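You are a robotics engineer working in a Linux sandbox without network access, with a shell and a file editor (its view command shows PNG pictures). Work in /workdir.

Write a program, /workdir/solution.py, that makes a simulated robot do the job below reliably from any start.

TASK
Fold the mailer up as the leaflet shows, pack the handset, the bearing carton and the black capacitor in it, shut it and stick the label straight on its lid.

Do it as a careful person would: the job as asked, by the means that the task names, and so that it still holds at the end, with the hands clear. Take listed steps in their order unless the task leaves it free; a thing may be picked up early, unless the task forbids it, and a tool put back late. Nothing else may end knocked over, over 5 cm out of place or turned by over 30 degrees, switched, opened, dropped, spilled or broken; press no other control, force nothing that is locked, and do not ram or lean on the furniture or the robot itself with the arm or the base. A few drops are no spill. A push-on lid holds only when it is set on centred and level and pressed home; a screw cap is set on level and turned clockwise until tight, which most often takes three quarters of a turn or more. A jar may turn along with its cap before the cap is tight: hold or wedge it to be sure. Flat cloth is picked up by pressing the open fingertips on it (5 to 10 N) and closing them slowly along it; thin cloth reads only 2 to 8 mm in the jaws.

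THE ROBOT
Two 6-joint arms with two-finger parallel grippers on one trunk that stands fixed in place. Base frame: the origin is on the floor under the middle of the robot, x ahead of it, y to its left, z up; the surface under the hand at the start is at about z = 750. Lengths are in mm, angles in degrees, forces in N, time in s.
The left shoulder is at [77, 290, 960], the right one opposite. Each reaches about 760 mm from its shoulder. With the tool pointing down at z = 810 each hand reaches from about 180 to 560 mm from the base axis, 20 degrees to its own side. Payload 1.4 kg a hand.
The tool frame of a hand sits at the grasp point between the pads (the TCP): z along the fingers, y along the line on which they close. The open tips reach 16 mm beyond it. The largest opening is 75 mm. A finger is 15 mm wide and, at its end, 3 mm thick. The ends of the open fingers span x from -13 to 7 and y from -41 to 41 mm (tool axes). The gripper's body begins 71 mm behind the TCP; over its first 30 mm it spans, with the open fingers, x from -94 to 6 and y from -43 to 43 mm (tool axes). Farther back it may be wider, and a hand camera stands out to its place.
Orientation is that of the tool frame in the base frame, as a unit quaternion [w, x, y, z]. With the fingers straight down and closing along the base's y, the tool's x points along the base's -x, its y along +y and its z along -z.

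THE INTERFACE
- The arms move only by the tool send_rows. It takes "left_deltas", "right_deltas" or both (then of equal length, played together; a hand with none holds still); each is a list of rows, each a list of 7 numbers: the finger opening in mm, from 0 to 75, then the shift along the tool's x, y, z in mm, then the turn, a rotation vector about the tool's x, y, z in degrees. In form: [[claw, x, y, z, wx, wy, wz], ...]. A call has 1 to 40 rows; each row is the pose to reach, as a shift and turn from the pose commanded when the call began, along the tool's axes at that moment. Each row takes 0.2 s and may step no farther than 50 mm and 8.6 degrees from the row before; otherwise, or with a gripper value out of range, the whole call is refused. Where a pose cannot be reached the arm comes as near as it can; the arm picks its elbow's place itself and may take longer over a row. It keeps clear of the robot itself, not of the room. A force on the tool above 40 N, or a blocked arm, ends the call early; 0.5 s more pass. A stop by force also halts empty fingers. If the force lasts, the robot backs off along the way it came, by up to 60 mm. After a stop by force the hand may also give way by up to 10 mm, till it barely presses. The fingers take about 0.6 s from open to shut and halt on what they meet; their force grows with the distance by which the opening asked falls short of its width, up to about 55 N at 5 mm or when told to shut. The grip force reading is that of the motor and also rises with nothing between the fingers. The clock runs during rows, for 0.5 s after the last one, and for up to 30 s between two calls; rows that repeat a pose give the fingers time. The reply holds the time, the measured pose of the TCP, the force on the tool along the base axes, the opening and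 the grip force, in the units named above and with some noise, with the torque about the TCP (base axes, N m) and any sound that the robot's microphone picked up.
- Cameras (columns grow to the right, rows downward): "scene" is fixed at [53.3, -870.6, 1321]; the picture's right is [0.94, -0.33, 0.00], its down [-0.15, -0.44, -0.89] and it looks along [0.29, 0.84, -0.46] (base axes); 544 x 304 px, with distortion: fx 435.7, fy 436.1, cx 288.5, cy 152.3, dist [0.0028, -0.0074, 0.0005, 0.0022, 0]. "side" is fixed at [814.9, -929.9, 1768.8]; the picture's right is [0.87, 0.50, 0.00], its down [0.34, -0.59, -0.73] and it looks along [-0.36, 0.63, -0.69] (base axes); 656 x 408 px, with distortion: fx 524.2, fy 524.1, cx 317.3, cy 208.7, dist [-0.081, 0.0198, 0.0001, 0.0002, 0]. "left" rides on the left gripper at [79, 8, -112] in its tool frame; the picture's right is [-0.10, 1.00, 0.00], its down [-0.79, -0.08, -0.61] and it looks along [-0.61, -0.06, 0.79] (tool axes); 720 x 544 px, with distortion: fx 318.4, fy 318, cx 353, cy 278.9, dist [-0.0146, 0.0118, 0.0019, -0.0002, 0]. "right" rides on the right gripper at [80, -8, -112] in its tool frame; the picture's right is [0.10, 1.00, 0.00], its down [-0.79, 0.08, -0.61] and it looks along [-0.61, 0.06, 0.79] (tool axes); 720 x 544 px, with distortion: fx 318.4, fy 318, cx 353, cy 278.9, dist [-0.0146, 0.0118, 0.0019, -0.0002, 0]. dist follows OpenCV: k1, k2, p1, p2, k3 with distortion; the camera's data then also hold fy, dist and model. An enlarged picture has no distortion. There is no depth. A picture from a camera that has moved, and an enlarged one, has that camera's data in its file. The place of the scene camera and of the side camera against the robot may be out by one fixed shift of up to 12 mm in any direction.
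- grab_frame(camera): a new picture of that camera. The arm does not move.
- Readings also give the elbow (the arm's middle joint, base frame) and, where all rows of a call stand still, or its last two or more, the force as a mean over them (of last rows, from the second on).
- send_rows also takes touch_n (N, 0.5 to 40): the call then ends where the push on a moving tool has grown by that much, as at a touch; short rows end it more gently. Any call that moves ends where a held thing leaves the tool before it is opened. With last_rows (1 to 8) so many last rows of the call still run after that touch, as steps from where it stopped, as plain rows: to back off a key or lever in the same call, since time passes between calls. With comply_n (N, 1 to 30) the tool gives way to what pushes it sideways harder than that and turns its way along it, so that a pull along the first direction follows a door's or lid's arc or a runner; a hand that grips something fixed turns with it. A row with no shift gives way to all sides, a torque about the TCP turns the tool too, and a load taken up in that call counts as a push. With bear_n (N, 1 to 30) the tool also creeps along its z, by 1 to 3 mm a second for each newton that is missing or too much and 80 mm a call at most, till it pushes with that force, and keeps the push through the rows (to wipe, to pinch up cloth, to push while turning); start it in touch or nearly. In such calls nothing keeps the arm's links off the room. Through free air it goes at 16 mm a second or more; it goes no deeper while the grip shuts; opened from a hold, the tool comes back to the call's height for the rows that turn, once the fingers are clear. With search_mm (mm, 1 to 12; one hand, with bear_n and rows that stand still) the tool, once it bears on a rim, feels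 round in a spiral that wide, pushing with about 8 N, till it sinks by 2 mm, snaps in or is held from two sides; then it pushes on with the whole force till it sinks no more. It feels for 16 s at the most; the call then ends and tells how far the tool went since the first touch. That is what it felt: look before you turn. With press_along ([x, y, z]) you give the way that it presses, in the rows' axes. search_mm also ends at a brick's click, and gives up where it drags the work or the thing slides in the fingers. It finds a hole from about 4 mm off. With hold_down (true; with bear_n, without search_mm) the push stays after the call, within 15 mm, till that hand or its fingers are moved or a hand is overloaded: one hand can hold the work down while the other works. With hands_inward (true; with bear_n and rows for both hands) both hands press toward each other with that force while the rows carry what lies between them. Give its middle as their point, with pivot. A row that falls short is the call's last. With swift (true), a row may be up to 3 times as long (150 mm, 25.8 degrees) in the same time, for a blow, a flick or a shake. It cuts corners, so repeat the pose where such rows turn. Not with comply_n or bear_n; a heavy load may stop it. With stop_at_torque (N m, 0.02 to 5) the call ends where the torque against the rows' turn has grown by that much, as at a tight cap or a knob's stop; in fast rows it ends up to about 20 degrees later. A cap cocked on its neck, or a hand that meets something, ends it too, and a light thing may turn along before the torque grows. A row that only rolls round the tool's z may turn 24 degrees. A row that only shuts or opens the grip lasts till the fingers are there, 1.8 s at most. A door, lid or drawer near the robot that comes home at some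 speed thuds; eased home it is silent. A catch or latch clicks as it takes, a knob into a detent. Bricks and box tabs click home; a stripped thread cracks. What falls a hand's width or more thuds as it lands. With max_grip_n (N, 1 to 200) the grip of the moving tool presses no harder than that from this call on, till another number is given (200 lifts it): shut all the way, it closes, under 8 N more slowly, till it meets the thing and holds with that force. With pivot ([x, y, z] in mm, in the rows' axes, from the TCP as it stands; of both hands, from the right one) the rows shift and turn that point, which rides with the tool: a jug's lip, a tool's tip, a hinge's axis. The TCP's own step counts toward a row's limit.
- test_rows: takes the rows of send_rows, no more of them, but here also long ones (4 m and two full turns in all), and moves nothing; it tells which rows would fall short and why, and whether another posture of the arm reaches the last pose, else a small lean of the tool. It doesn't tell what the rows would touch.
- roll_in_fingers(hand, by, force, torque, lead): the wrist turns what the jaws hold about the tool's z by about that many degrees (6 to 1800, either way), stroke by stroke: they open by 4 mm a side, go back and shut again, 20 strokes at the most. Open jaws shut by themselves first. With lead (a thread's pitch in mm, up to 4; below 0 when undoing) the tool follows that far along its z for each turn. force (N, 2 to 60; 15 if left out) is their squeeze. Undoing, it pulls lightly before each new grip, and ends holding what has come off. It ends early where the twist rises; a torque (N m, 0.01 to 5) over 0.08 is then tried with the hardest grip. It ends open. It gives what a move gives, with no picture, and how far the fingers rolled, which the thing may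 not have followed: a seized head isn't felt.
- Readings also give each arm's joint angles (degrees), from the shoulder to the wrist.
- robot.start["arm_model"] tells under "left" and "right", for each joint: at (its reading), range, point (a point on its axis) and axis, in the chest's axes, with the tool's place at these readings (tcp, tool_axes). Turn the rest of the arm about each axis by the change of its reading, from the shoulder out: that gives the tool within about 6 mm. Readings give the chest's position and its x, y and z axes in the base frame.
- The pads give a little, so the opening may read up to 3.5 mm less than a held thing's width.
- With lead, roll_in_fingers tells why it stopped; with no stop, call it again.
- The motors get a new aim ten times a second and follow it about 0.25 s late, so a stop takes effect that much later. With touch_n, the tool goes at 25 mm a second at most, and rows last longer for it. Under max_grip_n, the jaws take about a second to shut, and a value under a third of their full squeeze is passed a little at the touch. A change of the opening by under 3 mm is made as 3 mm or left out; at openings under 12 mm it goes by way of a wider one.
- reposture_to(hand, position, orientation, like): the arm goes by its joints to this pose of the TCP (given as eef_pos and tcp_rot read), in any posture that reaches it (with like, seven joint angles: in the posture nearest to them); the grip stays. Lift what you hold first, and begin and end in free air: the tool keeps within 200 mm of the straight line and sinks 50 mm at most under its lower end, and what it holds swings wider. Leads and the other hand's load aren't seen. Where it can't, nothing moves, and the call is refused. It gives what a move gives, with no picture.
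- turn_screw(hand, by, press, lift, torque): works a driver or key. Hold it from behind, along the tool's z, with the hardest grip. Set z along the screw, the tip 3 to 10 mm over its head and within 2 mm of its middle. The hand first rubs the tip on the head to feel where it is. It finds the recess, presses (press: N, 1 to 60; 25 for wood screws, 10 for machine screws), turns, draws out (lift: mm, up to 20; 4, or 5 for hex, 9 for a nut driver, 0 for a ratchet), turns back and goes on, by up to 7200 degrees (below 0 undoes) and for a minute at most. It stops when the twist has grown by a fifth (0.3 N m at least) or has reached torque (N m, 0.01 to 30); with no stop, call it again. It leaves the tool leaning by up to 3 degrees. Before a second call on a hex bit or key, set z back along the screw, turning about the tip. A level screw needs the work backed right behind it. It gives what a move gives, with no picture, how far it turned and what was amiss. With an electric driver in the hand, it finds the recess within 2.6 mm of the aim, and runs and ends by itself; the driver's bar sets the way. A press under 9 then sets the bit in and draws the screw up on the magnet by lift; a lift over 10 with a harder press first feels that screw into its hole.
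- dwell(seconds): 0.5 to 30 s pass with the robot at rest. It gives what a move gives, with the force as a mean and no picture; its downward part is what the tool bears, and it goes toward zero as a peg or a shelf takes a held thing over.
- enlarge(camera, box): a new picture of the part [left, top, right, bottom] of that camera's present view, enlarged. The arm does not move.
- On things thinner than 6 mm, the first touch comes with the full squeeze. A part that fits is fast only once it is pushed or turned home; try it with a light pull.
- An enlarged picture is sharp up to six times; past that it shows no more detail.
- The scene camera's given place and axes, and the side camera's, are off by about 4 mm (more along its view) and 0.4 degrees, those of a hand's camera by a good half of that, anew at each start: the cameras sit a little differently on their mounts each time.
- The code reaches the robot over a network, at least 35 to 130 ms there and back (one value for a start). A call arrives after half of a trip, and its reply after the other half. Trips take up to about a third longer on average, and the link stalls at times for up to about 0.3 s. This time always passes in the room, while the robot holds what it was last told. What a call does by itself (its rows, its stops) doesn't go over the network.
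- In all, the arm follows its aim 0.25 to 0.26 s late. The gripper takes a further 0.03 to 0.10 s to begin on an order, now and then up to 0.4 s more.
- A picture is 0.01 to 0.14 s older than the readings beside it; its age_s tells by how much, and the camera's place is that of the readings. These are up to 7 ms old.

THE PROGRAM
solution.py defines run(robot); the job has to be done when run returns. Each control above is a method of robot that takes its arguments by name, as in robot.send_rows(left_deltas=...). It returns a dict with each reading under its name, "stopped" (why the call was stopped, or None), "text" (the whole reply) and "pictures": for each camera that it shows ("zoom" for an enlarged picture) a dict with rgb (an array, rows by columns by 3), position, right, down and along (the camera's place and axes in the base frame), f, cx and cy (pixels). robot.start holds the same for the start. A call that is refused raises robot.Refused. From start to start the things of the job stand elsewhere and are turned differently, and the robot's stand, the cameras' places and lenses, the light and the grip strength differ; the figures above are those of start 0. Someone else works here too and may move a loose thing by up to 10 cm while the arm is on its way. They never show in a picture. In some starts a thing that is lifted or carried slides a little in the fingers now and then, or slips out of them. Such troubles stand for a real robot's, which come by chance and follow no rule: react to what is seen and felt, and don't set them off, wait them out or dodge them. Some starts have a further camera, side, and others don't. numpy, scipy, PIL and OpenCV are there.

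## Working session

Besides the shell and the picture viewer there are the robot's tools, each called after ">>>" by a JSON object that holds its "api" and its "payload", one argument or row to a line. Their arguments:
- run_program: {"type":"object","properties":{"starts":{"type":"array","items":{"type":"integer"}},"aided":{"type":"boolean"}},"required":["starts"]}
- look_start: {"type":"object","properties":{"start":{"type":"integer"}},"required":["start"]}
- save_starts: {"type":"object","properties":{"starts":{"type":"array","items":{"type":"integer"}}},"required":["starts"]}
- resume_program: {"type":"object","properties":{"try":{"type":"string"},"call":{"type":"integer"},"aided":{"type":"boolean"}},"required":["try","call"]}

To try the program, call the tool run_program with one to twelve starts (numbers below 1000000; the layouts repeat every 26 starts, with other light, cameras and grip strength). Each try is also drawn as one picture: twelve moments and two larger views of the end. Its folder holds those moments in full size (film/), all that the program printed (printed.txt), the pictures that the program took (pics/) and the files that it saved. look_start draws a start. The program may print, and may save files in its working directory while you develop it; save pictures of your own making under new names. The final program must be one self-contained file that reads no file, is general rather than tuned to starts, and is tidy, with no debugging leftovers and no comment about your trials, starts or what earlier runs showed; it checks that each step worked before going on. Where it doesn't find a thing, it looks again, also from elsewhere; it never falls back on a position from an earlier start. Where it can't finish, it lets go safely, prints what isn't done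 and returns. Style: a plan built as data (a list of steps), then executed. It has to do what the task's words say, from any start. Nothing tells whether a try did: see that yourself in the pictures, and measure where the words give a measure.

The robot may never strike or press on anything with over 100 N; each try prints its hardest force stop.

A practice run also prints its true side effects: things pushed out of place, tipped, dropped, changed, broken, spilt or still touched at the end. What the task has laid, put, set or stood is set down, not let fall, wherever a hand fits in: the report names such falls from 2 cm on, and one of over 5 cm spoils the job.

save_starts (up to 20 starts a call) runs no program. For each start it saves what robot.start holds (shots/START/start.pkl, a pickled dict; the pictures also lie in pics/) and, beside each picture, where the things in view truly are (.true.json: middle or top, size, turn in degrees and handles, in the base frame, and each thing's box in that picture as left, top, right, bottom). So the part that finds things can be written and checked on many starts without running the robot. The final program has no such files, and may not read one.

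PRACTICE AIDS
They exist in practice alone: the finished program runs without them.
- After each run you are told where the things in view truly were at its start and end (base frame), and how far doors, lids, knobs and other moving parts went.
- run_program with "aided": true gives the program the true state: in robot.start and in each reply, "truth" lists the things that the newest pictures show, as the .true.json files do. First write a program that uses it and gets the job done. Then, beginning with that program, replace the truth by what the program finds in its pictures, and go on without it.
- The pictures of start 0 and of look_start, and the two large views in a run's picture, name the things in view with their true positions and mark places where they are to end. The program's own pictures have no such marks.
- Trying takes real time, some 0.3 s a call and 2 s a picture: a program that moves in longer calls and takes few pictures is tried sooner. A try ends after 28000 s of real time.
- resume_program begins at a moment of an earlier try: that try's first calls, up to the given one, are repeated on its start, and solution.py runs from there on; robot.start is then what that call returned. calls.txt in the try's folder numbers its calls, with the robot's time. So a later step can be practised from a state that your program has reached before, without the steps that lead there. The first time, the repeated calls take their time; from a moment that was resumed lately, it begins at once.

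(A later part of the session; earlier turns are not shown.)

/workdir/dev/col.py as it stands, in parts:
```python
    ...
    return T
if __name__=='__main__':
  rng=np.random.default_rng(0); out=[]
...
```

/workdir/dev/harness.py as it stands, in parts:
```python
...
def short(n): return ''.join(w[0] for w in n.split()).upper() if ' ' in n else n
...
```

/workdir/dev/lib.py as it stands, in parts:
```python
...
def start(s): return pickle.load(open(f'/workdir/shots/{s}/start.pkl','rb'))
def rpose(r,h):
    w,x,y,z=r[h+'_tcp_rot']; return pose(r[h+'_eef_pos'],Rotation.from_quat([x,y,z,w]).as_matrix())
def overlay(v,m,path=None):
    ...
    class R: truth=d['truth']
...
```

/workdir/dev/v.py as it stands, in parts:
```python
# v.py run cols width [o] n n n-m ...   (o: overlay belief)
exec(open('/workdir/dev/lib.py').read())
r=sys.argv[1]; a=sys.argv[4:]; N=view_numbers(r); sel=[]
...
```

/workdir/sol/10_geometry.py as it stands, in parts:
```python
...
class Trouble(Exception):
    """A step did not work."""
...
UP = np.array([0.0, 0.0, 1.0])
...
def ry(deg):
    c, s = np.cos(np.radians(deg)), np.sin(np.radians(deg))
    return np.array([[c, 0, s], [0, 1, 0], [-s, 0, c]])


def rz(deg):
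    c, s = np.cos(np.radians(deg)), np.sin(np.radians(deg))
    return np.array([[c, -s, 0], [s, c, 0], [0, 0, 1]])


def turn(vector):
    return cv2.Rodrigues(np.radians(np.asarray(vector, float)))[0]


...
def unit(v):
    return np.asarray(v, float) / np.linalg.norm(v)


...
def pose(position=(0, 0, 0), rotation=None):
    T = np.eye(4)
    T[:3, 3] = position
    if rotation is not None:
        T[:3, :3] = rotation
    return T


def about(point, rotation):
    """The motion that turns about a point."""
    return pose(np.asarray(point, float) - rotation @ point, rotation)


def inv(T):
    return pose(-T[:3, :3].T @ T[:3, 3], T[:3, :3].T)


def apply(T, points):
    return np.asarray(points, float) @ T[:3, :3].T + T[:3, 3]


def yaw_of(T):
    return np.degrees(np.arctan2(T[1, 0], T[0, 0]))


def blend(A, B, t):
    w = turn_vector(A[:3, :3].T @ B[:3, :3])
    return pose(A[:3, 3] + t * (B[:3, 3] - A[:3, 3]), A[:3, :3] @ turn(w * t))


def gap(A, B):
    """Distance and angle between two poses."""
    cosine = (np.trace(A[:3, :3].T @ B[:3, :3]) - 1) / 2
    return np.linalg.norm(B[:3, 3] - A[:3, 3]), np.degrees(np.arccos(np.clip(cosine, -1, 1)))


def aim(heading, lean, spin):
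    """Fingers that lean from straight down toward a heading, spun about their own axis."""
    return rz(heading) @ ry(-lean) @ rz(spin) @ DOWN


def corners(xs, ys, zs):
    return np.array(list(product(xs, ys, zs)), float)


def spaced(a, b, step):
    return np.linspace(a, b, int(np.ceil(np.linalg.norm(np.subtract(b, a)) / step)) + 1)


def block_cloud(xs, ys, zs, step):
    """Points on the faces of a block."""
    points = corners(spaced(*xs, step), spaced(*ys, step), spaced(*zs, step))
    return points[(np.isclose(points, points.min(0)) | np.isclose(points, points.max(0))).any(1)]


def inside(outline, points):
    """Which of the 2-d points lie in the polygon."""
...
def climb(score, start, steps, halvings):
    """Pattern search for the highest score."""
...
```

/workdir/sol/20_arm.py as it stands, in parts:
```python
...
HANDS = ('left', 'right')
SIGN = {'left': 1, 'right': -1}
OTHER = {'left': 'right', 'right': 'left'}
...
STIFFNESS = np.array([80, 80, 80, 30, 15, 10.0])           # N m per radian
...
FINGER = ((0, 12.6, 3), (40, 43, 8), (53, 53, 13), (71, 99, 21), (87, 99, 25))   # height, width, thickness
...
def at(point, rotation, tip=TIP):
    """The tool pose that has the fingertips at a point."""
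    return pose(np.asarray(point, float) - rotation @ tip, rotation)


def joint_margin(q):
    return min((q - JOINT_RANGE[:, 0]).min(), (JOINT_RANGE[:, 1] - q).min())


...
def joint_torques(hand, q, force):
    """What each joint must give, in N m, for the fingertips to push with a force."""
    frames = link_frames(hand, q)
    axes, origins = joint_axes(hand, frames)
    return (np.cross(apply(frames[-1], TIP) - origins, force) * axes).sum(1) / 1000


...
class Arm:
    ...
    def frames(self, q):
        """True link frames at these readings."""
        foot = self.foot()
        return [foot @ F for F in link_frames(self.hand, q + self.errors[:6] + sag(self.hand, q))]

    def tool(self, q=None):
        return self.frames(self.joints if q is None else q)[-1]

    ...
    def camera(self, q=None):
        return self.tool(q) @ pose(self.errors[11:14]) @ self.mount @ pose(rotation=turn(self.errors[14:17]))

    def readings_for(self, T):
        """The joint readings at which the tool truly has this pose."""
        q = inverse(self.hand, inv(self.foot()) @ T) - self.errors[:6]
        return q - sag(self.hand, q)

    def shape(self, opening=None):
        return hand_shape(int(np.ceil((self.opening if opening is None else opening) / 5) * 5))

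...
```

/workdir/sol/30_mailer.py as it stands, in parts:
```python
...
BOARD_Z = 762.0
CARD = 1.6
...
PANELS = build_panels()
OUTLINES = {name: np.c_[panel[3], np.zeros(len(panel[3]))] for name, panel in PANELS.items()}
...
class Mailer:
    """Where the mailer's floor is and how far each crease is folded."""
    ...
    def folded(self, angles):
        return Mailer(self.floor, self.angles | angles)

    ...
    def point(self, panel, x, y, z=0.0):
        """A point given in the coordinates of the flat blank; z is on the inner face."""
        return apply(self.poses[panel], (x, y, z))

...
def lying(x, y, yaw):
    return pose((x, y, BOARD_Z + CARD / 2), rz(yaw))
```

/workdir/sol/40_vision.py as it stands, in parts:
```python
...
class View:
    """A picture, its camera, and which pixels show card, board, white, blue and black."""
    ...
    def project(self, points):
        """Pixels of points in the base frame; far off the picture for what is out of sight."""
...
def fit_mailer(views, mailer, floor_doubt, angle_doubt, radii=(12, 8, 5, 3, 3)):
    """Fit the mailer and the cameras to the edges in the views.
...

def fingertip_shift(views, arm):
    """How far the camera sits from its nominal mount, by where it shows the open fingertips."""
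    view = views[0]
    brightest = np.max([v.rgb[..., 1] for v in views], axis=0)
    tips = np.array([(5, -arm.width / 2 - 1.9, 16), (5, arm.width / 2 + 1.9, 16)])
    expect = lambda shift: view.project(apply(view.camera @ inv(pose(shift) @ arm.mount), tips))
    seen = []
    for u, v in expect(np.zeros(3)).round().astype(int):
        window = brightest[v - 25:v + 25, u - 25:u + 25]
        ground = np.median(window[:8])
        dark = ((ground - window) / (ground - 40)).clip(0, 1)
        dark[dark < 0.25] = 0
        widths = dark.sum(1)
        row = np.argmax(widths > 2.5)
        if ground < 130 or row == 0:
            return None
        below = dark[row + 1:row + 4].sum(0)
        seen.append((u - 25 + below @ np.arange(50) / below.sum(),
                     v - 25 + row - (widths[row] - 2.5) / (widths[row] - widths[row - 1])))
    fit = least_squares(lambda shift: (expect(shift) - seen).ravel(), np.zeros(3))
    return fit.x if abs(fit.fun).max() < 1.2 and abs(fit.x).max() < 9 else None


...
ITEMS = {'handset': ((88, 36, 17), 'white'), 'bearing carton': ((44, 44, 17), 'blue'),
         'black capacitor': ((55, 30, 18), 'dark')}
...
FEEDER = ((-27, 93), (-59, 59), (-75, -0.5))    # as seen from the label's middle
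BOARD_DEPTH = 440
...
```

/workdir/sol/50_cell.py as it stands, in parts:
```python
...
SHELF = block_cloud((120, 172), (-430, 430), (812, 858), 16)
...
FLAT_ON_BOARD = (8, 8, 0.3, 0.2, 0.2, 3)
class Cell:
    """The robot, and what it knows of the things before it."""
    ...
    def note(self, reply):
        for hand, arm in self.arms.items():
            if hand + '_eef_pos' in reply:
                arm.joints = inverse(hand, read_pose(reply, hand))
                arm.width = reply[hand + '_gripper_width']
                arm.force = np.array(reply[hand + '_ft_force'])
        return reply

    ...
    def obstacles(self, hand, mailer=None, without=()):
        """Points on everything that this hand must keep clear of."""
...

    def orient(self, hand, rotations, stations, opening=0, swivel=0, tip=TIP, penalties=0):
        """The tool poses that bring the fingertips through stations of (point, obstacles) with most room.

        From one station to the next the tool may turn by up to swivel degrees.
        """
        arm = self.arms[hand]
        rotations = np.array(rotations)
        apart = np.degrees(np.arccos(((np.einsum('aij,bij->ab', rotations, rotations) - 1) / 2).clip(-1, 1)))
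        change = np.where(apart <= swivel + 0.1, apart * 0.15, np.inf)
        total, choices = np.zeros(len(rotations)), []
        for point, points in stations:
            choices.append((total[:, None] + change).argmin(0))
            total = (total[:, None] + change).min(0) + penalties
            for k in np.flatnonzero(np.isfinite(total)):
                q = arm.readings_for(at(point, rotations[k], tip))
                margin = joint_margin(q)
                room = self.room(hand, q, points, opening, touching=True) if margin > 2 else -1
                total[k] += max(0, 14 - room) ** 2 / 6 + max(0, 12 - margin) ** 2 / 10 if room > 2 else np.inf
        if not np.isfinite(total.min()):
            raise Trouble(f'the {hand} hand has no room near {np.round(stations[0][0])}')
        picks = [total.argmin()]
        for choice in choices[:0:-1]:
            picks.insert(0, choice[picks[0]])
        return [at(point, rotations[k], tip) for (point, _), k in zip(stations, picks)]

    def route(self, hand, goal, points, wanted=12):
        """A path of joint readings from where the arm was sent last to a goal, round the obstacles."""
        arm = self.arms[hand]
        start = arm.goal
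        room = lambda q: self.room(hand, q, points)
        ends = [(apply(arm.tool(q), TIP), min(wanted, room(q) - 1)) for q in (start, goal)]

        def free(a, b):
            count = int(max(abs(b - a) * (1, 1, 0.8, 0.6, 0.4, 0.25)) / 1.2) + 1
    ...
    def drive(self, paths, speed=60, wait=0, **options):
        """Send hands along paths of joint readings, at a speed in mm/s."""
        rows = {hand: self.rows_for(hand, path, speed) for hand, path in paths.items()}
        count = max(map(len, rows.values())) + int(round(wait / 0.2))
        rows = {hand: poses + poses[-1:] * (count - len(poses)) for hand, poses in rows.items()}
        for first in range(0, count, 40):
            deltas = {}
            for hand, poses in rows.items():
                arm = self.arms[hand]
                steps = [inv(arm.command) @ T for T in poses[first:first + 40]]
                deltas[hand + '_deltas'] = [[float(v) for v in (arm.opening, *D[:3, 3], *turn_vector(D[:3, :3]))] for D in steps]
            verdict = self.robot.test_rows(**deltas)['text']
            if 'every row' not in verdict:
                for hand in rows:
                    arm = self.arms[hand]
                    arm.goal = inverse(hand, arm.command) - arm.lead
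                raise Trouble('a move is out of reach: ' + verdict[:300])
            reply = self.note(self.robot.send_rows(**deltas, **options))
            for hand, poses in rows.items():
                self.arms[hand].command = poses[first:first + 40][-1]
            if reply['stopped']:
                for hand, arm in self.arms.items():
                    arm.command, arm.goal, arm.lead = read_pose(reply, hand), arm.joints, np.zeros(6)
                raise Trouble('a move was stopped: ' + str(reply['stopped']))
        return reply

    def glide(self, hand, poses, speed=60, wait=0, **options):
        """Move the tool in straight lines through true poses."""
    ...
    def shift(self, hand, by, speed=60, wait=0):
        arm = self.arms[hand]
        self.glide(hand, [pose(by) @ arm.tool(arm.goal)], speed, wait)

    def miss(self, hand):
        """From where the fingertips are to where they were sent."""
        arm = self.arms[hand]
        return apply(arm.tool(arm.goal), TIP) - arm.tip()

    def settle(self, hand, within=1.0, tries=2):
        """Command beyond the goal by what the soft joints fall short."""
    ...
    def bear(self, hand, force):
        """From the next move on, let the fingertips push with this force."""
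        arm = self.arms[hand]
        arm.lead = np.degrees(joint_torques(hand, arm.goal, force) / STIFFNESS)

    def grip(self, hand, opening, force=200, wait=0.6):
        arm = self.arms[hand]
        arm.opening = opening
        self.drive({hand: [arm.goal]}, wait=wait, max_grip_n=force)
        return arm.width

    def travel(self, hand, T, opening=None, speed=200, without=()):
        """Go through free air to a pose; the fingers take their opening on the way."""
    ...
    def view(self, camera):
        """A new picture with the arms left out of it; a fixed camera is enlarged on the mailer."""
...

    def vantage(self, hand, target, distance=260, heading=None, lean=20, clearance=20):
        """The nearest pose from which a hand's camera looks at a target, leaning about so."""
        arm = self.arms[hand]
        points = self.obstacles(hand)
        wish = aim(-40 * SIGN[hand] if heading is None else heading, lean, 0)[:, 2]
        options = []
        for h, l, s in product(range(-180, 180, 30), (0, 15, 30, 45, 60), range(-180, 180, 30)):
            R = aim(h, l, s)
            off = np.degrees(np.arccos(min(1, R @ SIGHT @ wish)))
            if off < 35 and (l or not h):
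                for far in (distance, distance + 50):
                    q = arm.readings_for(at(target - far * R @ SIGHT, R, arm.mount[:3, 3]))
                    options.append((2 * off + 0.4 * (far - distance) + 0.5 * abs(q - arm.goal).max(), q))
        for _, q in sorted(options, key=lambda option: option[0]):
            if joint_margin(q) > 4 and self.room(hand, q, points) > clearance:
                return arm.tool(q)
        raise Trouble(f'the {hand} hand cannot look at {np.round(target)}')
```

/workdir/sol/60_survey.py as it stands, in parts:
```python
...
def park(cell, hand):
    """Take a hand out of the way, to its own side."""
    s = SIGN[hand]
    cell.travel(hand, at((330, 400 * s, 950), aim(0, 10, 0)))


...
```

View /workdir/dev/m.png

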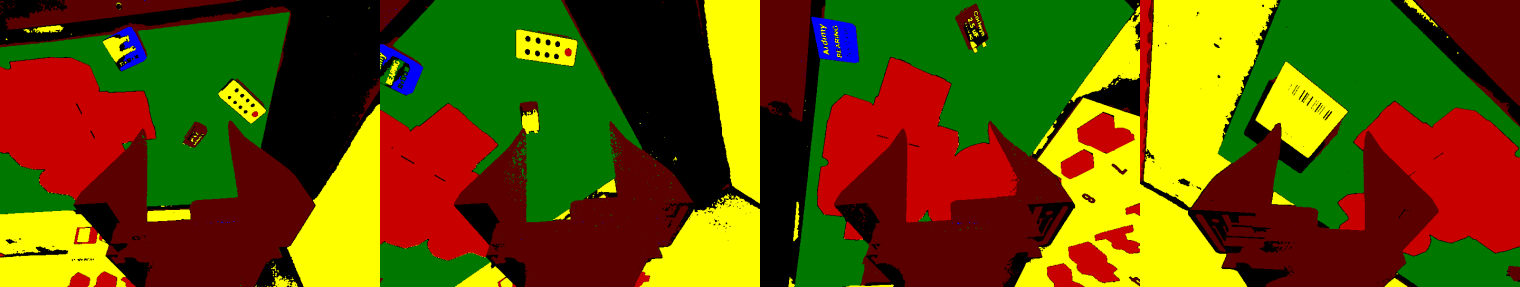

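```bash
cd /workdir && python3 - <<'E'
s=open('sol/50_cell.py').read()
a=s.index("    def orient("); b=s.index("    def route(")
s=s[:a]+'''    def choose(self, hand, options, place, scenes, opening=0, change=None, penalties=0.0):
        """The tool poses, one for each scene of obstacles, that leave most room and reach.

        place(option, k) gives an option's pose in scene k, or None. The same option serves
        throughout, unless change gives the costs of going from one to another.
        """
        arm = self.arms[hand]
        if change is None:
            change = np.where(np.eye(len(options)), 0, np.inf)
        total, choices = np.zeros(len(options)), []
        for k, points in enumerate(scenes):
            choices.append((total[:, None] + change).argmin(0))
            total = (total[:, None] + change).min(0) + penalties
            for i in np.flatnonzero(np.isfinite(total)):
                T = place(options[i], k)
                q = None if T is None else arm.readings_for(T)
                margin = 0 if T is None else joint_margin(q)
                room = self.room(hand, q, points, opening, touching=True) if margin > 3 else 0
                if room > 3:
                    total[i] += max(0, 16 - room) ** 2 / 6 + max(0, 14 - margin) ** 2 / 10 + SIGN[hand] * T[1, 2]
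                else:
                    total[i] = np.inf
        if not np.isfinite(total.min()):
            raise Trouble(f'the {hand} hand has no room for its work')
        picks = [total.argmin()]
        for choice in choices[:0:-1]:
            picks.insert(0, choice[picks[0]])
        return [place(options[i], k) for k, i in enumerate(picks)]

'''+s[b:]
s=s.replace('''    def grip(self''','''    def push_force(self, hand, direction):
        """The force along a direction that it takes to make up what the fingertips fall short."""
        torques = joint_torques(hand, self.arms[hand].goal, direction)
        return self.miss(hand) @ direction / (1000 * (torques ** 2 / STIFFNESS).sum())

    def grip(self''')
s+='''
    def look(self, cameras, angle_doubt=None, floor_doubt=FLAT_ON_BOARD):
        """Measure the mailer anew; angle_doubt names the creases that may have moved."""
        views = [self.view(camera) for camera in (*cameras, *self.corrections)]
        self.mailer, left, share = track_mailer(views, self.mailer, floor_doubt, angle_doubt or {})
        if share < 0.4:
            raise Trouble('the mailer is not where it should be')
        return left
'''
open('sol/50_cell.py','w').write(s)
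s=open('sol/40_vision.py').read()
s=s.replace('''def fingertip_shift(''','''def silhouette_score(view, mailer, step=4):
    """Pixels of card less pixels of other things that the mailer would cover."""
    cover = np.zeros(view.clear[::step, ::step].shape, np.uint8)
    pixels = view.project(np.vstack([apply(T, OUTLINES[name]) for name, T in mailer.poses.items()]))
    ends = np.cumsum([len(outline) for outline in OUTLINES.values()])
    for polygon in np.split((pixels * 8 / step).astype(np.int32), ends[:-1]):
        cv2.fillPoly(cover, [polygon], 1, shift=3)
    card, clear = view.card[::step, ::step], view.clear[::step, ::step]
    size = (np.linalg.norm(view.camera[:3, 3] - mailer.floor[:3, 3]) / view.focal[0]) ** 2
    return size * np.sum((2.0 * card - 1)[(cover & clear) > 0])


def track_mailer(views, mailer, floor_doubt, angle_doubt):
    """Fit the mailer roughly by its silhouette and then finely by its edges."""
    names = list(angle_doubt)
    doubt = np.r_[floor_doubt, [angle_doubt[n] for n in names]]
    loose = np.flatnonzero(doubt > 1)

    def changed(values):
        step = np.zeros(len(doubt))
        step[loose] = values
        moved = mailer.moved(pose(step[:3]) @ about(mailer.floor[:3, 3], turn(step[3:6])))
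        return moved.folded({n: mailer.angles[n] + d for n, d in zip(names, step[6:])})

    def score(values):
        guess = changed(values)
        return sum(silhouette_score(view, guess) for view in views) - 2 * np.sum((values / doubt[loose]) ** 2)

    rough = changed(climb(score, np.zeros(len(loose)), doubt[loose], 3)[0])
    return fit_mailer(views, rough, floor_doubt, angle_doubt)


def fingertip_shift(''')
open('sol/40_vision.py','w').write(s)
E
cat > sol/70_skills.py <<'E'
# ---------------------------------------------------------------------------- what a hand can do

FINGER_ENDS = corners((-7.6, 5), (-3, 3), (16,))
PINCH_FORCE = 25


def leaning(*leans, step=30):
    """All ways to hold the tool at these leans."""
    return [aim(heading, lean, spin) for lean in leans for heading in (range(0, 360, step) if lean else (0,))
            for spin in range(0, 360, step)]


def swivel_costs(rotations, most=35):
    rotations = np.array(rotations)
    apart = np.degrees(np.arccos(((np.einsum('aij,bij->ab', rotations, rotations) - 1) / 2).clip(-1, 1)))
    return np.where(apart <= most, 0.2 * apart, np.inf)


def standing(point, rotation, normal=UP):
    """The pose in which the shut fingertips just touch a surface at a point."""
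    T = at(point, rotation)
    return pose(-normal * ((apply(T, FINGER_ENDS) - point) @ normal).min()) @ T


def backed(T, distance):
    return T @ pose((0, 0, -distance))


def raised(T, height):
    return pose(height * UP) @ T


def come_down(cell, hand, T, force, height=25):
    """Set the shut fingertips down at a pose and press with a force."""
    cell.travel(hand, raised(T, height), 0)
    cell.glide(hand, [raised(T, 4)])
    cell.settle(hand, 1.5, 1)
    cell.glide(hand, [T], 30)
    cell.bear(hand, -force * UP)
    cell.glide(hand, [T], 40, wait=0.2)
    if cell.miss(hand)[2] > 6:
        raise Trouble(f'the {hand} hand finds nothing to press on')


def lift_off(cell, hand, height=25):
    arm = cell.arms[hand]
    arm.lead = np.zeros(6)
    cell.shift(hand, height * UP, 70)


def pin_pose(cell, hand, points, states=(), leans=(0, 15, 30, 42), without=()):
    """How to press on one of these points of the mailer and stay clear of the states that it will pass."""
    scenes = [cell.obstacles(hand, state, without) for state in (cell.mailer, cell.mailer, *states)]
    options = list(product(points, leaning(*leans)))
    place = lambda option, k: raised(standing(*option), 25 * (k == 0))
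    penalties = np.array([3 * (1 + R[2, 2]) for _, R in options]) + np.repeat(range(len(points)), len(options) // len(points))
    return cell.choose(hand, options, place, scenes, penalties=penalties)[1]


def pinch_poses(cell, hand, panel, spot, headings, states, slants=(0,), opening=30, without=()):
    """How to take a panel by its faces at a spot: the approach, then the grip in each state."""
    grips = [pose((*spot, 0), rz(heading) @ ry(slant) @ np.array([[0, 0, 1], [flip, 0, 0], [0, flip, 0]]))
             for heading in headings for slant in slants for flip in (1, -1)]
    states = [states[0], *states]
    scenes = [cell.obstacles(hand, state, without + (panel,) * (k > 1)) for k, state in enumerate(states)]
    place = lambda grip, k: backed(states[k].poses[panel] @ grip, 45 * (k == 0))
    penalties = np.array([abs(grip[2, 2]) * 6 for grip in grips])
    return cell.choose(hand, grips, place, scenes, opening, penalties=penalties)


def pinch(cell, hand, approach, grip, opening=30):
    cell.travel(hand, approach, opening)
    cell.settle(hand, 2, 1)
    cell.glide(hand, [grip])
    cell.settle(hand, 1.5, 1)
    cell.grip(hand, 0, PINCH_FORCE, 1.2)


def let_go(cell, hand, opening=30, distance=45):
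    arm = cell.arms[hand]
    arm.lead = np.zeros(6)
    cell.grip(hand, opening)
    cell.glide(hand, [backed(arm.tool(arm.goal), distance)], 90)


def push_through(cell, hand, poses, directions, force, speed=60):
    """Follow poses against something that resists along the directions; returns the force it took."""
    for T, direction in zip(poses, directions):
        cell.bear(hand, force * direction)
        cell.glide(hand, [T], speed)
        force = float(np.clip(force + 0.8 * cell.push_force(hand, direction), 0, 22))
    cell.bear(hand, force * direction)
    cell.glide(hand, [T], speed)
    return force


def sprung_back(angle):
    """Where a crease comes to rest after it was held at an angle."""
    return max(0.0, 0.636 * (angle - 9))


def overfold(angle):
    return angle / 0.636 + 9


@lru_cache(maxsize=None)
def finger_cloud():
    """Points along the edges of the shut fingers."""
    edges = [(x, s * thick, 16 - height) for height, width, thick in FINGER for x in (5, 5 - width) for s in (1, -1)]
    return np.vstack([spaced(a, b, 4) for a, b in zip(edges, edges[4:])])


def behind(mailer, panel, spot, rotation):
    """The pose in which the shut fingers, their tips under a spot, just touch a panel's outer face."""
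    frame = mailer.poses[panel]
    T = at(mailer.point(panel, *spot), rotation)
    fingers = apply(inv(frame) @ T, finger_cloud())
    heights = np.where(inside(PANELS[panel][3], fingers), fingers[:, 2], -np.inf)
    if finger_cloud()[heights.argmax(), 2] < -30:
        return None
    return pose(-(heights.max() + CARD / 2) * frame[:3, 2]) @ T


def sweep_poses(cell, hand, panel, spot, states, leans=(15, 30, 45, 57), standoff=8, without=()):
    """How to come in behind a panel and push it through the states: the approach, then a pose for each."""
    rotations = leaning(*leans)
    states = [states[0], states[0], *states]
    scenes = [cell.obstacles(hand, state, without + (panel,) * (k > 1)) for k, state in enumerate(states)]

    def place(rotation, k):
        T = behind(states[k], panel, spot, rotation)
        if T is not None and k < 2:
            T = backed(pose(-standoff * states[k].poses[panel][:3, 2]) @ T, 40 * (k == 0))
        return T

    poses = cell.choose(hand, rotations, place, scenes, change=swivel_costs(rotations))
    return [backed(poses[1], 40), *poses[1:]]
E
cat > sol/80_fold.py <<'E'
# ---------------------------------------------------------------------------- lifting the blank off the board

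OVERHANG = 35
SEESAW_TILT = 17


def overhang(cell, floor):
    """How far the front wall's right corner stands out over the board's edge."""
    return cell.edge - apply(floor, (-118, -83, 0))[0]


def ready_to_tip(cell, floor):
    return abs(overhang(cell, floor) - OVERHANG) < 8 and -24 < yaw_of(floor) < 3


@lru_cache(maxsize=None)
def blank_rim():
    """Points on the flat blank's outline that a fingertip can stand beside, and the outward directions."""
    points, outward = (np.vstack(part) for part in zip(*map(panel_edges, PANELS)))
    covered = lambda spots: np.any([inside(panel[3], spots) for panel in PANELS.values()], axis=0)
    along = np.cross(UP, outward)
    rim = ~covered(points + 4 * outward)
    free = rim.copy()
    for sideways in (-14, 0, 14):
        free &= covered(points - 3 * outward + sideways * along)
        for out in (5, 18, 30):
            free &= ~covered(points + out * outward + sideways * along)
    return points[rim], points[free], outward[free]


def slide_room(cell, floor, pivot, angle):
    """How near the blank comes to anything else while it turns about a pivot."""
    things = [apply(T, block_cloud((-l / 2, l / 2), (-w / 2, w / 2), (0, 0), 15))
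              for name, T in cell.items.items() for l, w, _ in [ITEMS[name][0]]]
    things = np.vstack(things + [apply(cell.label, block_cloud(*FEEDER[:2], (0, 0), 15))])[:, :2]
    rooms = []
    for part in np.linspace(0, angle, int(abs(angle) / 6) + 2)[1:]:
        moved = about(pivot, rz(part)) @ floor
        rim = apply(moved, blank_rim()[0][::2])[:, :2]
        rooms += [np.linalg.norm(rim[:, None] - things, axis=2).min(), cell.edge + BOARD_DEPTH + 25 - rim[:, 0].max(),
                  rim[:, 0].min() - cell.edge + 90]
    return min(rooms)


def turns_that_ready(cell, floor):
    """Turns about a point of the blank that leave it ready to be tipped: (cost, pivot, angle)."""
    spots = [(0, 198), (0, 160), (0, 110), (0, 50), (0, -50), (0, -110), (0, -160), (0, -198), (-90, 105), (-90, 0),
             (87, 105), (87, 0), (87, -105), (185, 105), (185, 0), (185, -105)]
    turns = []
    for pivot in apply(floor, np.c_[spots, np.full(len(spots), CARD / 2)]):
        angles = np.arange(-20, 0, 0.25) - yaw_of(floor)
        misses = np.array([abs(overhang(cell, about(pivot, rz(a)) @ floor) - OVERHANG) for a in angles])
        if misses.min() < 2 and pivot[0] > cell.edge + 25:
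            angle = angles[misses.argmin()]
            room = slide_room(cell, floor, pivot, angle)
            end = about(pivot, rz(angle)) @ floor
            cost = max(0, 25 - room) ** 2 / 10 + 0.5 * abs(yaw_of(end) + 10) + 0.05 * abs(end[1, 3]) + 0.1 * abs(angle)
            turns.append((cost, pivot, angle))
    return sorted(turns, key=lambda turn_: turn_[0])


def turns_toward_ready(cell):
    """The turns to try next, best first; where one will not do, the first of two."""
    floor = cell.mailer.floor
    turns = turns_that_ready(cell, floor)
    if turns and turns[0][0] < 25:
        return turns
    for spot, yaw in product(product((-30, 30, 87, 150), (-60, 0, 60)), (-35, -20, 0, 12)):
        pivot, angle = apply(floor, (*spot, CARD / 2)), yaw - yaw_of(floor)
        second = turns_that_ready(cell, about(pivot, rz(angle)) @ floor) if abs(angle) > 4 else []
        if second:
            cost = max(0, 25 - slide_room(cell, floor, pivot, angle)) ** 2 / 10 + 0.1 * abs(angle)
            turns.append((8 + cost + second[0][0], pivot, angle))
    return sorted(turns, key=lambda turn_: turn_[0])


def plan_turn(cell, pivot, angle):
    """Which hand pushes the blank's edge to turn it, its poses, and the ways that it pushes."""
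    _, points, outward = blank_rim()
    points, outward = apply(cell.mailer.floor, points), outward @ cell.mailer.floor[:3, :3].T
    ways = np.sign(angle) * np.cross(UP, points - pivot)
    levers = np.linalg.norm(ways, axis=1)
    square = -(ways * outward).sum(1) / levers
    motions = [about(pivot, rz(a)) for a in np.linspace(0, angle, int(abs(angle) / 12) + 2)]
    for i in np.argsort(-square ** 4 * np.minimum(levers, 300))[:40:3]:
        spots = [apply(motion, (*points[i, :2], BOARD_Z)) for motion in motions]
        pushes = [-motion[:3, :3] @ outward[i] for motion in motions]
        if square[i] < 0.8 or min(spot[0] for spot in spots) < cell.edge + 20:
            continue
        hand = 'left' if np.mean(spots, axis=0)[1] > pivot[1] else 'right'

        def place(rotation, k):
            j = max(0, k - 2)
            T = standing(spots[j], rotation)
            T = pose(-pushes[j] * (((apply(T, FINGER_ENDS) - spots[j]) @ pushes[j]).max() + 9 * (k < 2))) @ T
            return raised(T, 25 * (k == 0)) if abs(rotation[:, 2] @ pushes[j]) < 0.4 else None

        rotations = leaning(0, 15, 30)
        scenes = [cell.obstacles(hand, without=('other hand',))] * (len(spots) + 2)
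        try:
            poses = cell.choose(hand, rotations, place, scenes, change=swivel_costs(rotations),
                                penalties=np.array([10 * (1 + R[2, 2]) for R in rotations]))
        except Trouble:
            continue
        return hand, poses[1:], pushes, pin_pose(cell, OTHER[hand], [pivot], without=('other hand',))
    raise Trouble('no edge of the blank can be pushed')


def look_at_flat_blank(cell, hand, doubt=(15, 15, 0.3, 0.2, 0.2, 5)):
    cell.travel(hand, cell.vantage(hand, cell.mailer.point('floor', 0, 40 * SIGN[hand]), 300))
    cell.look([hand], floor_doubt=doubt)


def slide_to_edge(cell):
    """Turn the blank about a fingertip until its right front corner stands out over the board's edge."""
    for _ in range(6):
        if ready_to_tip(cell, cell.mailer.floor):
            return
        for _, pivot, angle in turns_toward_ready(cell)[:12]:
            try:
                hand, poses, pushes, pin = plan_turn(cell, pivot, angle)
                break
            except Trouble:
                continue
        else:
            break
        come_down(cell, OTHER[hand], pin, 7)
        come_down(cell, hand, poses[0], 4)
        force = 4.0
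        for T, way in [*zip(poses[1:], pushes), *[(poses[-1], pushes[-1])] * 2]:
            cell.bear(hand, force * way - 4 * UP)
            cell.glide(hand, [T], 50)
            force = float(np.clip(force + 0.8 * cell.push_force(hand, way), 1, 10))
        lift_off(cell, hand)
        lift_off(cell, OTHER[hand])
        cell.mailer = cell.mailer.moved(about(pivot, rz(angle)))
        park(cell, OTHER[hand])
        look_at_flat_blank(cell, hand)
    raise Trouble('the blank cannot be slid to the edge of the board')


def tipped(cell, tilt):
    return cell.mailer.moved(about((cell.edge, 0, BOARD_Z), ry(-tilt)))


def tip_blank(cell):
    """Press the overhanging corner down, so that the lid rises off the board."""
    spot = (-108, -72, CARD / 2)
    flat, high = cell.mailer, tipped(cell, SEESAW_TILT)
    T = pin_pose(cell, 'right', [flat.point('front', *spot)], [high], leans=(0, 12, 24, 34), without=('other hand',))
    cell.travel('left', cell.vantage('left', high.point('lid', 130, 60), 280, heading=-70, lean=40, clearance=60))
    come_down(cell, 'right', T, 1)
    lowered = pose(high.point('front', *spot) - flat.point('front', *spot)) @ T
    push_through(cell, 'right', [blend(T, lowered, 0.5), lowered, lowered], [-UP] * 3, 4, 20)
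    cell.mailer = high
    cell.look(['left'], floor_doubt=(8, 8, 10, 2, 7, 3))


def take_wing(cell):
    """Take the raised blank by its left wing."""
    states = [cell.mailer] + [cell.mailer.folded({'back': a}).moved(flattening(cell)) for a in (30, 55)]
    approach, grip, *_ = pinch_poses(cell, 'left', 'left wing', (186, 120), range(-100, -29, 10), states,
                                     slants=(0, 10, 20), without=('other hand',))
    pinch(cell, 'left', approach, grip)


def flattening(cell):
    """The motion that lays the tipped blank's floor back on the board."""
    normal = cell.mailer.floor[:3, 2]
    back = about((cell.edge, cell.mailer.floor[1, 3], BOARD_Z), turn(np.degrees(np.cross(normal, UP))))
    floor = back @ cell.mailer.floor
    return lying(*floor[:2, 3], yaw_of(floor)) @ inv(cell.mailer.floor)
E
cat > sol/90_plan.py <<'E'
# ---------------------------------------------------------------------------- the plan

PLAN = [
    ('find the blank', find_mailer),
    ('calibrate the arms', calibrate_arms),
    ('find the items and the label', survey),
    ('slide the blank to the edge', slide_to_edge),
    ('tip the blank', tip_blank),
    ('take the wing', take_wing),
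]
E
cat > dev/dry.py <<'E'
# dry.py first_step last_step layouts...   kinematic dry run without physics or pictures
exec(open('/workdir/dev/lib.py').read())
class Fake:
    n=0; clock=0; truth=None
    def __init__(s,st): s.start=st; s.T={h:rpose(st,h) for h in HANDS}; s.w={h:75 for h in HANDS}
    def reply(s):
        r={'stopped':None,'text':''}
        for h in HANDS:
            q=Rotation.from_matrix(s.T[h][:3,:3]).as_quat(); r[h+'_eef_pos']=s.T[h][:3,3]; r[h+'_tcp_rot']=q[[3,0,1,2]]; r[h+'_gripper_width']=s.w[h]; r[h+'_ft_force']=[0,0,0]
        return r
    def test_rows(s,**k): return {'text':'every row'}
    def dwell(s,seconds): s.clock+=seconds; return s.reply()
    def send_rows(s,**k):
        s.n+=1
        for h in HANDS:
            if h+'_deltas' in k:
                rows=k[h+'_deltas']; P=[np.eye(4)]+[pose(d[1:4],turn(d[4:7])) for d in rows]
                g=np.array([gap(a,b) for a,b in zip(P,P[1:])]); assert (g.max(0)<(50,8.6)).all(),g
                s.T[h]=s.T[h]@P[-1]; s.w[h]=rows[-1][0]; n=len(rows)
        s.clock+=.2*n+.7
        return s.reply()
def fake_cell(s):
    T=things(s); c=Cell(Fake(start(s))); M=T['mailer']; c.mailer=Mailer(lying(*M['centre'][:2],M['yaw']+90)); L=T['label']['centre']
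    c.label=pose(L); c.edge=L[0]-178.; c.unseen=np.zeros((0,3))
    c.items={n:pose((*T[n]['centre'][:2],BOARD_Z),rz(T[n]['yaw']+(90 if n=='handset' else 0))) for n in ITEMS}
    for h in ('right','left'): park(c,h)
    return c
Cell.look=lambda s,cams,ad=None,floor_doubt=None,**k:{n:0 for n in ad or {}}
Cell.miss=lambda s,h:np.zeros(3)
def describe(T,M=None):
    z=T[:3,2]; lean=np.degrees(np.arccos(-z[2])); hd=np.degrees(np.arctan2(z[1],z[0])) if lean>1 else 0
    return 'h%.0f l%.0f s%.0f'%(hd,lean,yaw_of(pose(rotation=aim(hd,lean,0).T@T[:3,:3]))*-1)
_choose=Cell.choose; SHOTS=[]
def choose(s,hand,options,place,scenes,opening=0,**k):
    P=_choose(s,hand,options,place,scenes,opening,**k); a=s.arms[hand]
    if VERBOSE:
        print('    ',hand[0],' | '.join('%s r%.0f m%.0f'%(describe(T),s.room(hand,a.readings_for(T),c,opening,True),joint_margin(a.readings_for(T))) for T,c in zip(P,scenes)))
    SHOTS.append([(hand,T,c,opening) for T,c in zip(P,scenes)])
    return P
Cell.choose=choose
def draw(c,hand,T,cloud,opening,eye=(-500,-600,600),centre=None,W=500,f=1100):
    a=c.arms[hand]; centre=c.mailer.floor[:3,3]+(0,0,70) if centre is None else centre; z=-unit(eye); x=unit(np.cross(z,UP)); C=pose(centre+eye,np.array([x,np.cross(z,x),z]).T)
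    v=View.__new__(View); v.camera=C; v.focal=np.array([f,f]); v.centre=np.array([W/2,W*.4]); v.lens=np.zeros(5); im=np.full((int(W*.8),W,3),255,np.uint8)
    for P,col in ((SHELF,(200,200,200)),(cloud,(40,110,190)),(spaced((c.edge,-500,762),(c.edge,500,762),4),(0,160,0))):
        for u in v.project(P): cv2.circle(im,(int(u[0]),int(u[1])),1,col,-1)
    for part in a.shape(opening).parts: cv2.polylines(im,[cv2.convexHull(v.project(apply(T,part)).astype(np.int32))],True,(0,0,0),1)
    cv2.polylines(im,[v.project(np.array([F[:3,3] for F in a.frames(a.readings_for(T))[:5]])).astype(np.int32)],False,(200,0,0),2)
    return im
VERBOSE=False
def dry(s,k0,k1,prepare=None):
    c=fake_cell(s); t=time.time()
    if prepare: prepare(c)
    for k,(what,action,*args) in list(enumerate(PLAN))[k0:k1+1]:
        if VERBOSE: print('  ',k,what)
        try: action(c,*args)
        except Trouble as e:
            print(s,'FAILED',k,what,e,[f.name for f in traceback.extract_tb(e.__traceback__)][1:]); return c
    print(s,'ok t%.0f cpu %.0f'%(c.robot.clock,time.time()-t),c.mailer.floor[:3,3],round(c.mailer.yaw())); return c
if __name__=='__main__':
    L=[int(a) for a in sys.argv[3:]] or range(26); VERBOSE=len(L)<4
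    for s in L: dry(s,int(sys.argv[1]),int(sys.argv[2]))
E
python3 dev/dry.py 3 5 0 4 9; python3 dev/dry.py 3 5
```

```text
   3 slide the blank to the edge
     r h90 l15 s-60 r20 m44 | h90 l15 s-60 r12 m49 | h90 l15 s-60 r12 m50 | h90 l15 s-60 r12 m48
     l h-90 l15 s-30 r25 m34 | h-90 l15 s-30 r13 m34
   4 tip the blank
     r h180 l34 s-90 r14 m31 | h180 l34 s-90 r12 m36 | h180 l34 s-90 r12 m36
0 FAILED 4 tip the blank the left hand cannot look at [426. -54. 832.] ['tip_blank', 'vantage']
   3 slide the blank to the edge
     r h90 l15 s-60 r20 m28 | h90 l15 s-60 r12 m32 | h90 l15 s-60 r12 m34 | h90 l15 s-60 r12 m49
     l h-120 l15 s30 r24 m33 | h-120 l15 s30 r13 m38
   4 tip the blank
     r h90 l12 s-0 r25 m58 | h90 l12 s-0 r13 m59 | h90 l12 s-0 r13 m59
4 FAILED 4 tip the blank the left hand cannot look at [526.  46. 832.] ['tip_blank', 'vantage']
   3 slide the blank to the edge
     r h0 l0 s90 r26 m15 | h0 l0 s90 r12 m19 | h0 l0 s90 r12 m23 | h0 l0 s90 r12 m41
     l h-120 l15 s30 r24 m24 | h-120 l15 s30 r13 m28
   4 tip the blank
     r h90 l12 s-0 r25 m53 | h90 l12 s-0 r13 m58 | h90 l12 s-0 r13 m58
9 FAILED 4 tip the blank the left hand cannot look at [576.  46. 832.] ['tip_blank', 'vantage']
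0 FAILED 4 tip the blank the left hand cannot look at [426. -54. 832.] ['tip_blank', 'vantage']
1 FAILED 4 tip the blank the left hand cannot look at [476. -12. 832.] ['tip_blank', 'vantage']
2 FAILED 4 tip the blank the left hand cannot look at [532.  56. 834.] ['tip_blank', 'vantage']
3 FAILED 4 tip the blank the left hand cannot look at [426.  -4. 832.] ['tip_blank', 'vantage']
4 FAILED 4 tip the blank the left hand cannot look at [526.  46. 832.] ['tip_blank', 'vantage']
5 FAILED 4 tip the blank the left hand cannot look at [476. -54. 832.] ['tip_blank', 'vantage']
6 FAILED 4 tip the blank the left hand cannot look at [476.  96. 832.] ['tip_blank', 'vantage']
7 FAILED 4 tip the blank the left hand cannot look at [407. -10. 826.] ['tip_blank', 'vantage']
8 FAILED 4 tip the blank the left hand cannot look at [526.  -4. 832.] ['tip_blank', 'vantage']
9 FAILED 4 tip the blank the left hand cannot look at [576.  46. 832.] ['tip_blank', 'vantage']
10 FAILED 4 tip the blank the left hand cannot look at [515. -73. 829.] ['tip_blank', 'vantage']
11 FAILED 4 tip the blank the left hand cannot look at [426.  96. 832.] ['tip_blank', 'vantage']
12 FAILED 4 tip the blank the left hand cannot look at [ 480. -175.  834.] ['tip_blank', 'vantage']
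13 FAILED 4 tip the blank the left hand cannot look at [482. -44. 834.] ['tip_blank', 'vantage']
14 FAILED 4 tip the blank the left hand cannot look at [532.   6. 834.] ['tip_blank', 'vantage']
15 FAILED 4 tip the blank the left hand cannot look at [476.  -4. 832.] ['tip_blank', 'vantage']
16 FAILED 4 tip the blank the left hand cannot look at [476.  -4. 832.] ['tip_blank', 'vantage']
17 FAILED 4 tip the blank the left hand cannot look at [465.  36. 829.] ['tip_blank', 'vantage']
18 FAILED 4 tip the blank the left hand cannot look at [476.  46. 832.] ['tip_blank', 'vantage']
19 FAILED 4 tip the blank the left hand cannot look at [526. -54. 832.] ['tip_blank', 'vantage']
20 FAILED 4 tip the blank the left hand cannot look at [462. -96. 828.] ['tip_blank', 'vantage']
21 FAILED 4 tip the blank the left hand cannot look at [482.   6. 834.] ['tip_blank', 'vantage']
22 FAILED 4 tip the blank the left hand cannot look at [582.   6. 834.] ['tip_blank', 'vantage']
23 FAILED 4 tip the blank the left hand cannot look at [475.  27. 832.] ['tip_blank', 'vantage']
24 FAILED 4 tip the blank the left hand cannot look at [576.  46. 832.] ['tip_blank', 'vantage']
25 FAILED 4 tip the blank the left hand cannot look at [526.  46. 832.] ['tip_blank', 'vantage']
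```

```bash
cd /workdir && python3 - <<'E'
s=open('sol/50_cell.py').read()
s=s.replace("lean=20, clearance=20):","lean=20, mailer=None):").replace("""        points = self.obstacles(hand)
        wish""","""        points = self.obstacles(hand, mailer)
        wish""").replace("points) > clearance:","points) > 22:")
open('sol/50_cell.py','w').write(s)
s=open('sol/80_fold.py').read()
s=s.replace("lean=40, clearance=60))","lean=40, mailer=tipped(cell, 30)))")
open('sol/80_fold.py','w').write(s)
E
python3 dev/dry.py 3 5 0 4 9; python3 dev/dry.py 3 5
```

```text
   3 slide the blank to the edge
     r h90 l15 s-60 r20 m44 | h90 l15 s-60 r12 m49 | h90 l15 s-60 r12 m50 | h90 l15 s-60 r12 m48
     l h-90 l15 s-30 r25 m34 | h-90 l15 s-30 r13 m34
   4 tip the blank
     r h180 l34 s-90 r14 m31 | h180 l34 s-90 r12 m36 | h180 l34 s-90 r12 m36
   5 take the wing
     l h-95 l67 s72 r23 m22 | h-95 l67 s72 r16 m24 | h-91 l73 s58 r26 m22 | h-85 l79 s33 r27 m24
0 ok t52 cpu 2 [292.2 -85.9 791.3] -12
   3 slide the blank to the edge
     r h90 l15 s-60 r20 m28 | h90 l15 s-60 r12 m32 | h90 l15 s-60 r12 m34 | h90 l15 s-60 r12 m49
     l h-120 l15 s30 r24 m33 | h-120 l15 s30 r13 m38
   4 tip the blank
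     r h90 l12 s-0 r25 m58 | h90 l12 s-0 r13 m59 | h90 l12 s-0 r13 m59
   5 take the wing
     l h-76 l73 s72 r20 m20 | h-76 l73 s72 r10 m23 | h-75 l82 s62 r8 m19 | h-74 l94 s40 r7 m7
4 ok t53 cpu 2 [392.2  14.1 791.3] -12
   3 slide the blank to the edge
     r h0 l0 s90 r26 m15 | h0 l0 s90 r12 m19 | h0 l0 s90 r12 m23 | h0 l0 s90 r12 m41
     l h-120 l15 s30 r24 m24 | h-120 l15 s30 r13 m28
   4 tip the blank
     r h90 l12 s-0 r25 m53 | h90 l12 s-0 r13 m58 | h90 l12 s-0 r13 m58
   5 take the wing
     l h-76 l73 s72 r20 m13 | h-76 l73 s72 r10 m6 | h-75 l82 s62 r8 m18 | h-74 l94 s40 r7 m17
9 ok t52 cpu 2 [442.2  14.1 791.3] -12
0 ok t52 cpu 2 [292.2 -85.9 791.3] -12
1 ok t51 cpu 2 [342.2 -43.9 791.3] -12
2 ok t52 cpu 2 [396.6  37.8 792.7] -18
3 ok t50 cpu 2 [292.2 -35.9 791.3] -12
4 ok t53 cpu 2 [392.2  14.1 791.3] -12
5 ok t52 cpu 2 [342.2 -85.9 791.3] -12
6 ok t48 cpu 2 [342.2  64.1 791.3] -12
7 ok t53 cpu 2 [280.8 -66.4 787.8] -2
8 ok t53 cpu 2 [392.2 -35.9 791.3] -12
9 ok t52 cpu 2 [442.2  14.1 791.3] -12
10 ok t58 cpu 2 [ 385.6 -120.5  789.3] -6
11 ok t49 cpu 2 [292.2  64.1 791.3] -12
12 ok t59 cpu 2 [ 345.1 -198.3  792.2] -16
13 ok t56 cpu 2 [346.6 -62.2 792.7] -18
14 ok t50 cpu 2 [396.6 -12.2 792.7] -18
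15 ok t52 cpu 2 [342.2 -35.9 791.3] -12
16 ok t52 cpu 2 [342.2 -35.9 791.3] -12
17 ok t79 cpu 4 [335.4 -10.8 789.3] -6
18 ok t50 cpu 2 [342.2  14.1 791.3] -12
19 ok t53 cpu 2 [392.2 -85.9 791.3] -12
20 ok t55 cpu 2 [ 333.8 -146.7  788.8] -4
21 ok t49 cpu 3 [346.6 -12.2 792.7] -18
22 FAILED 5 take the wing the left hand has no room for its work ['take_wing', 'pinch_poses', 'choose', 'choose']
23 ok t89 cpu 4 [342.   -5.5 791.3] -12
24 ok t52 cpu 2 [442.2  14.1 791.3] -12
25 ok t52 cpu 2 [392.2  14.1 791.3] -12
```

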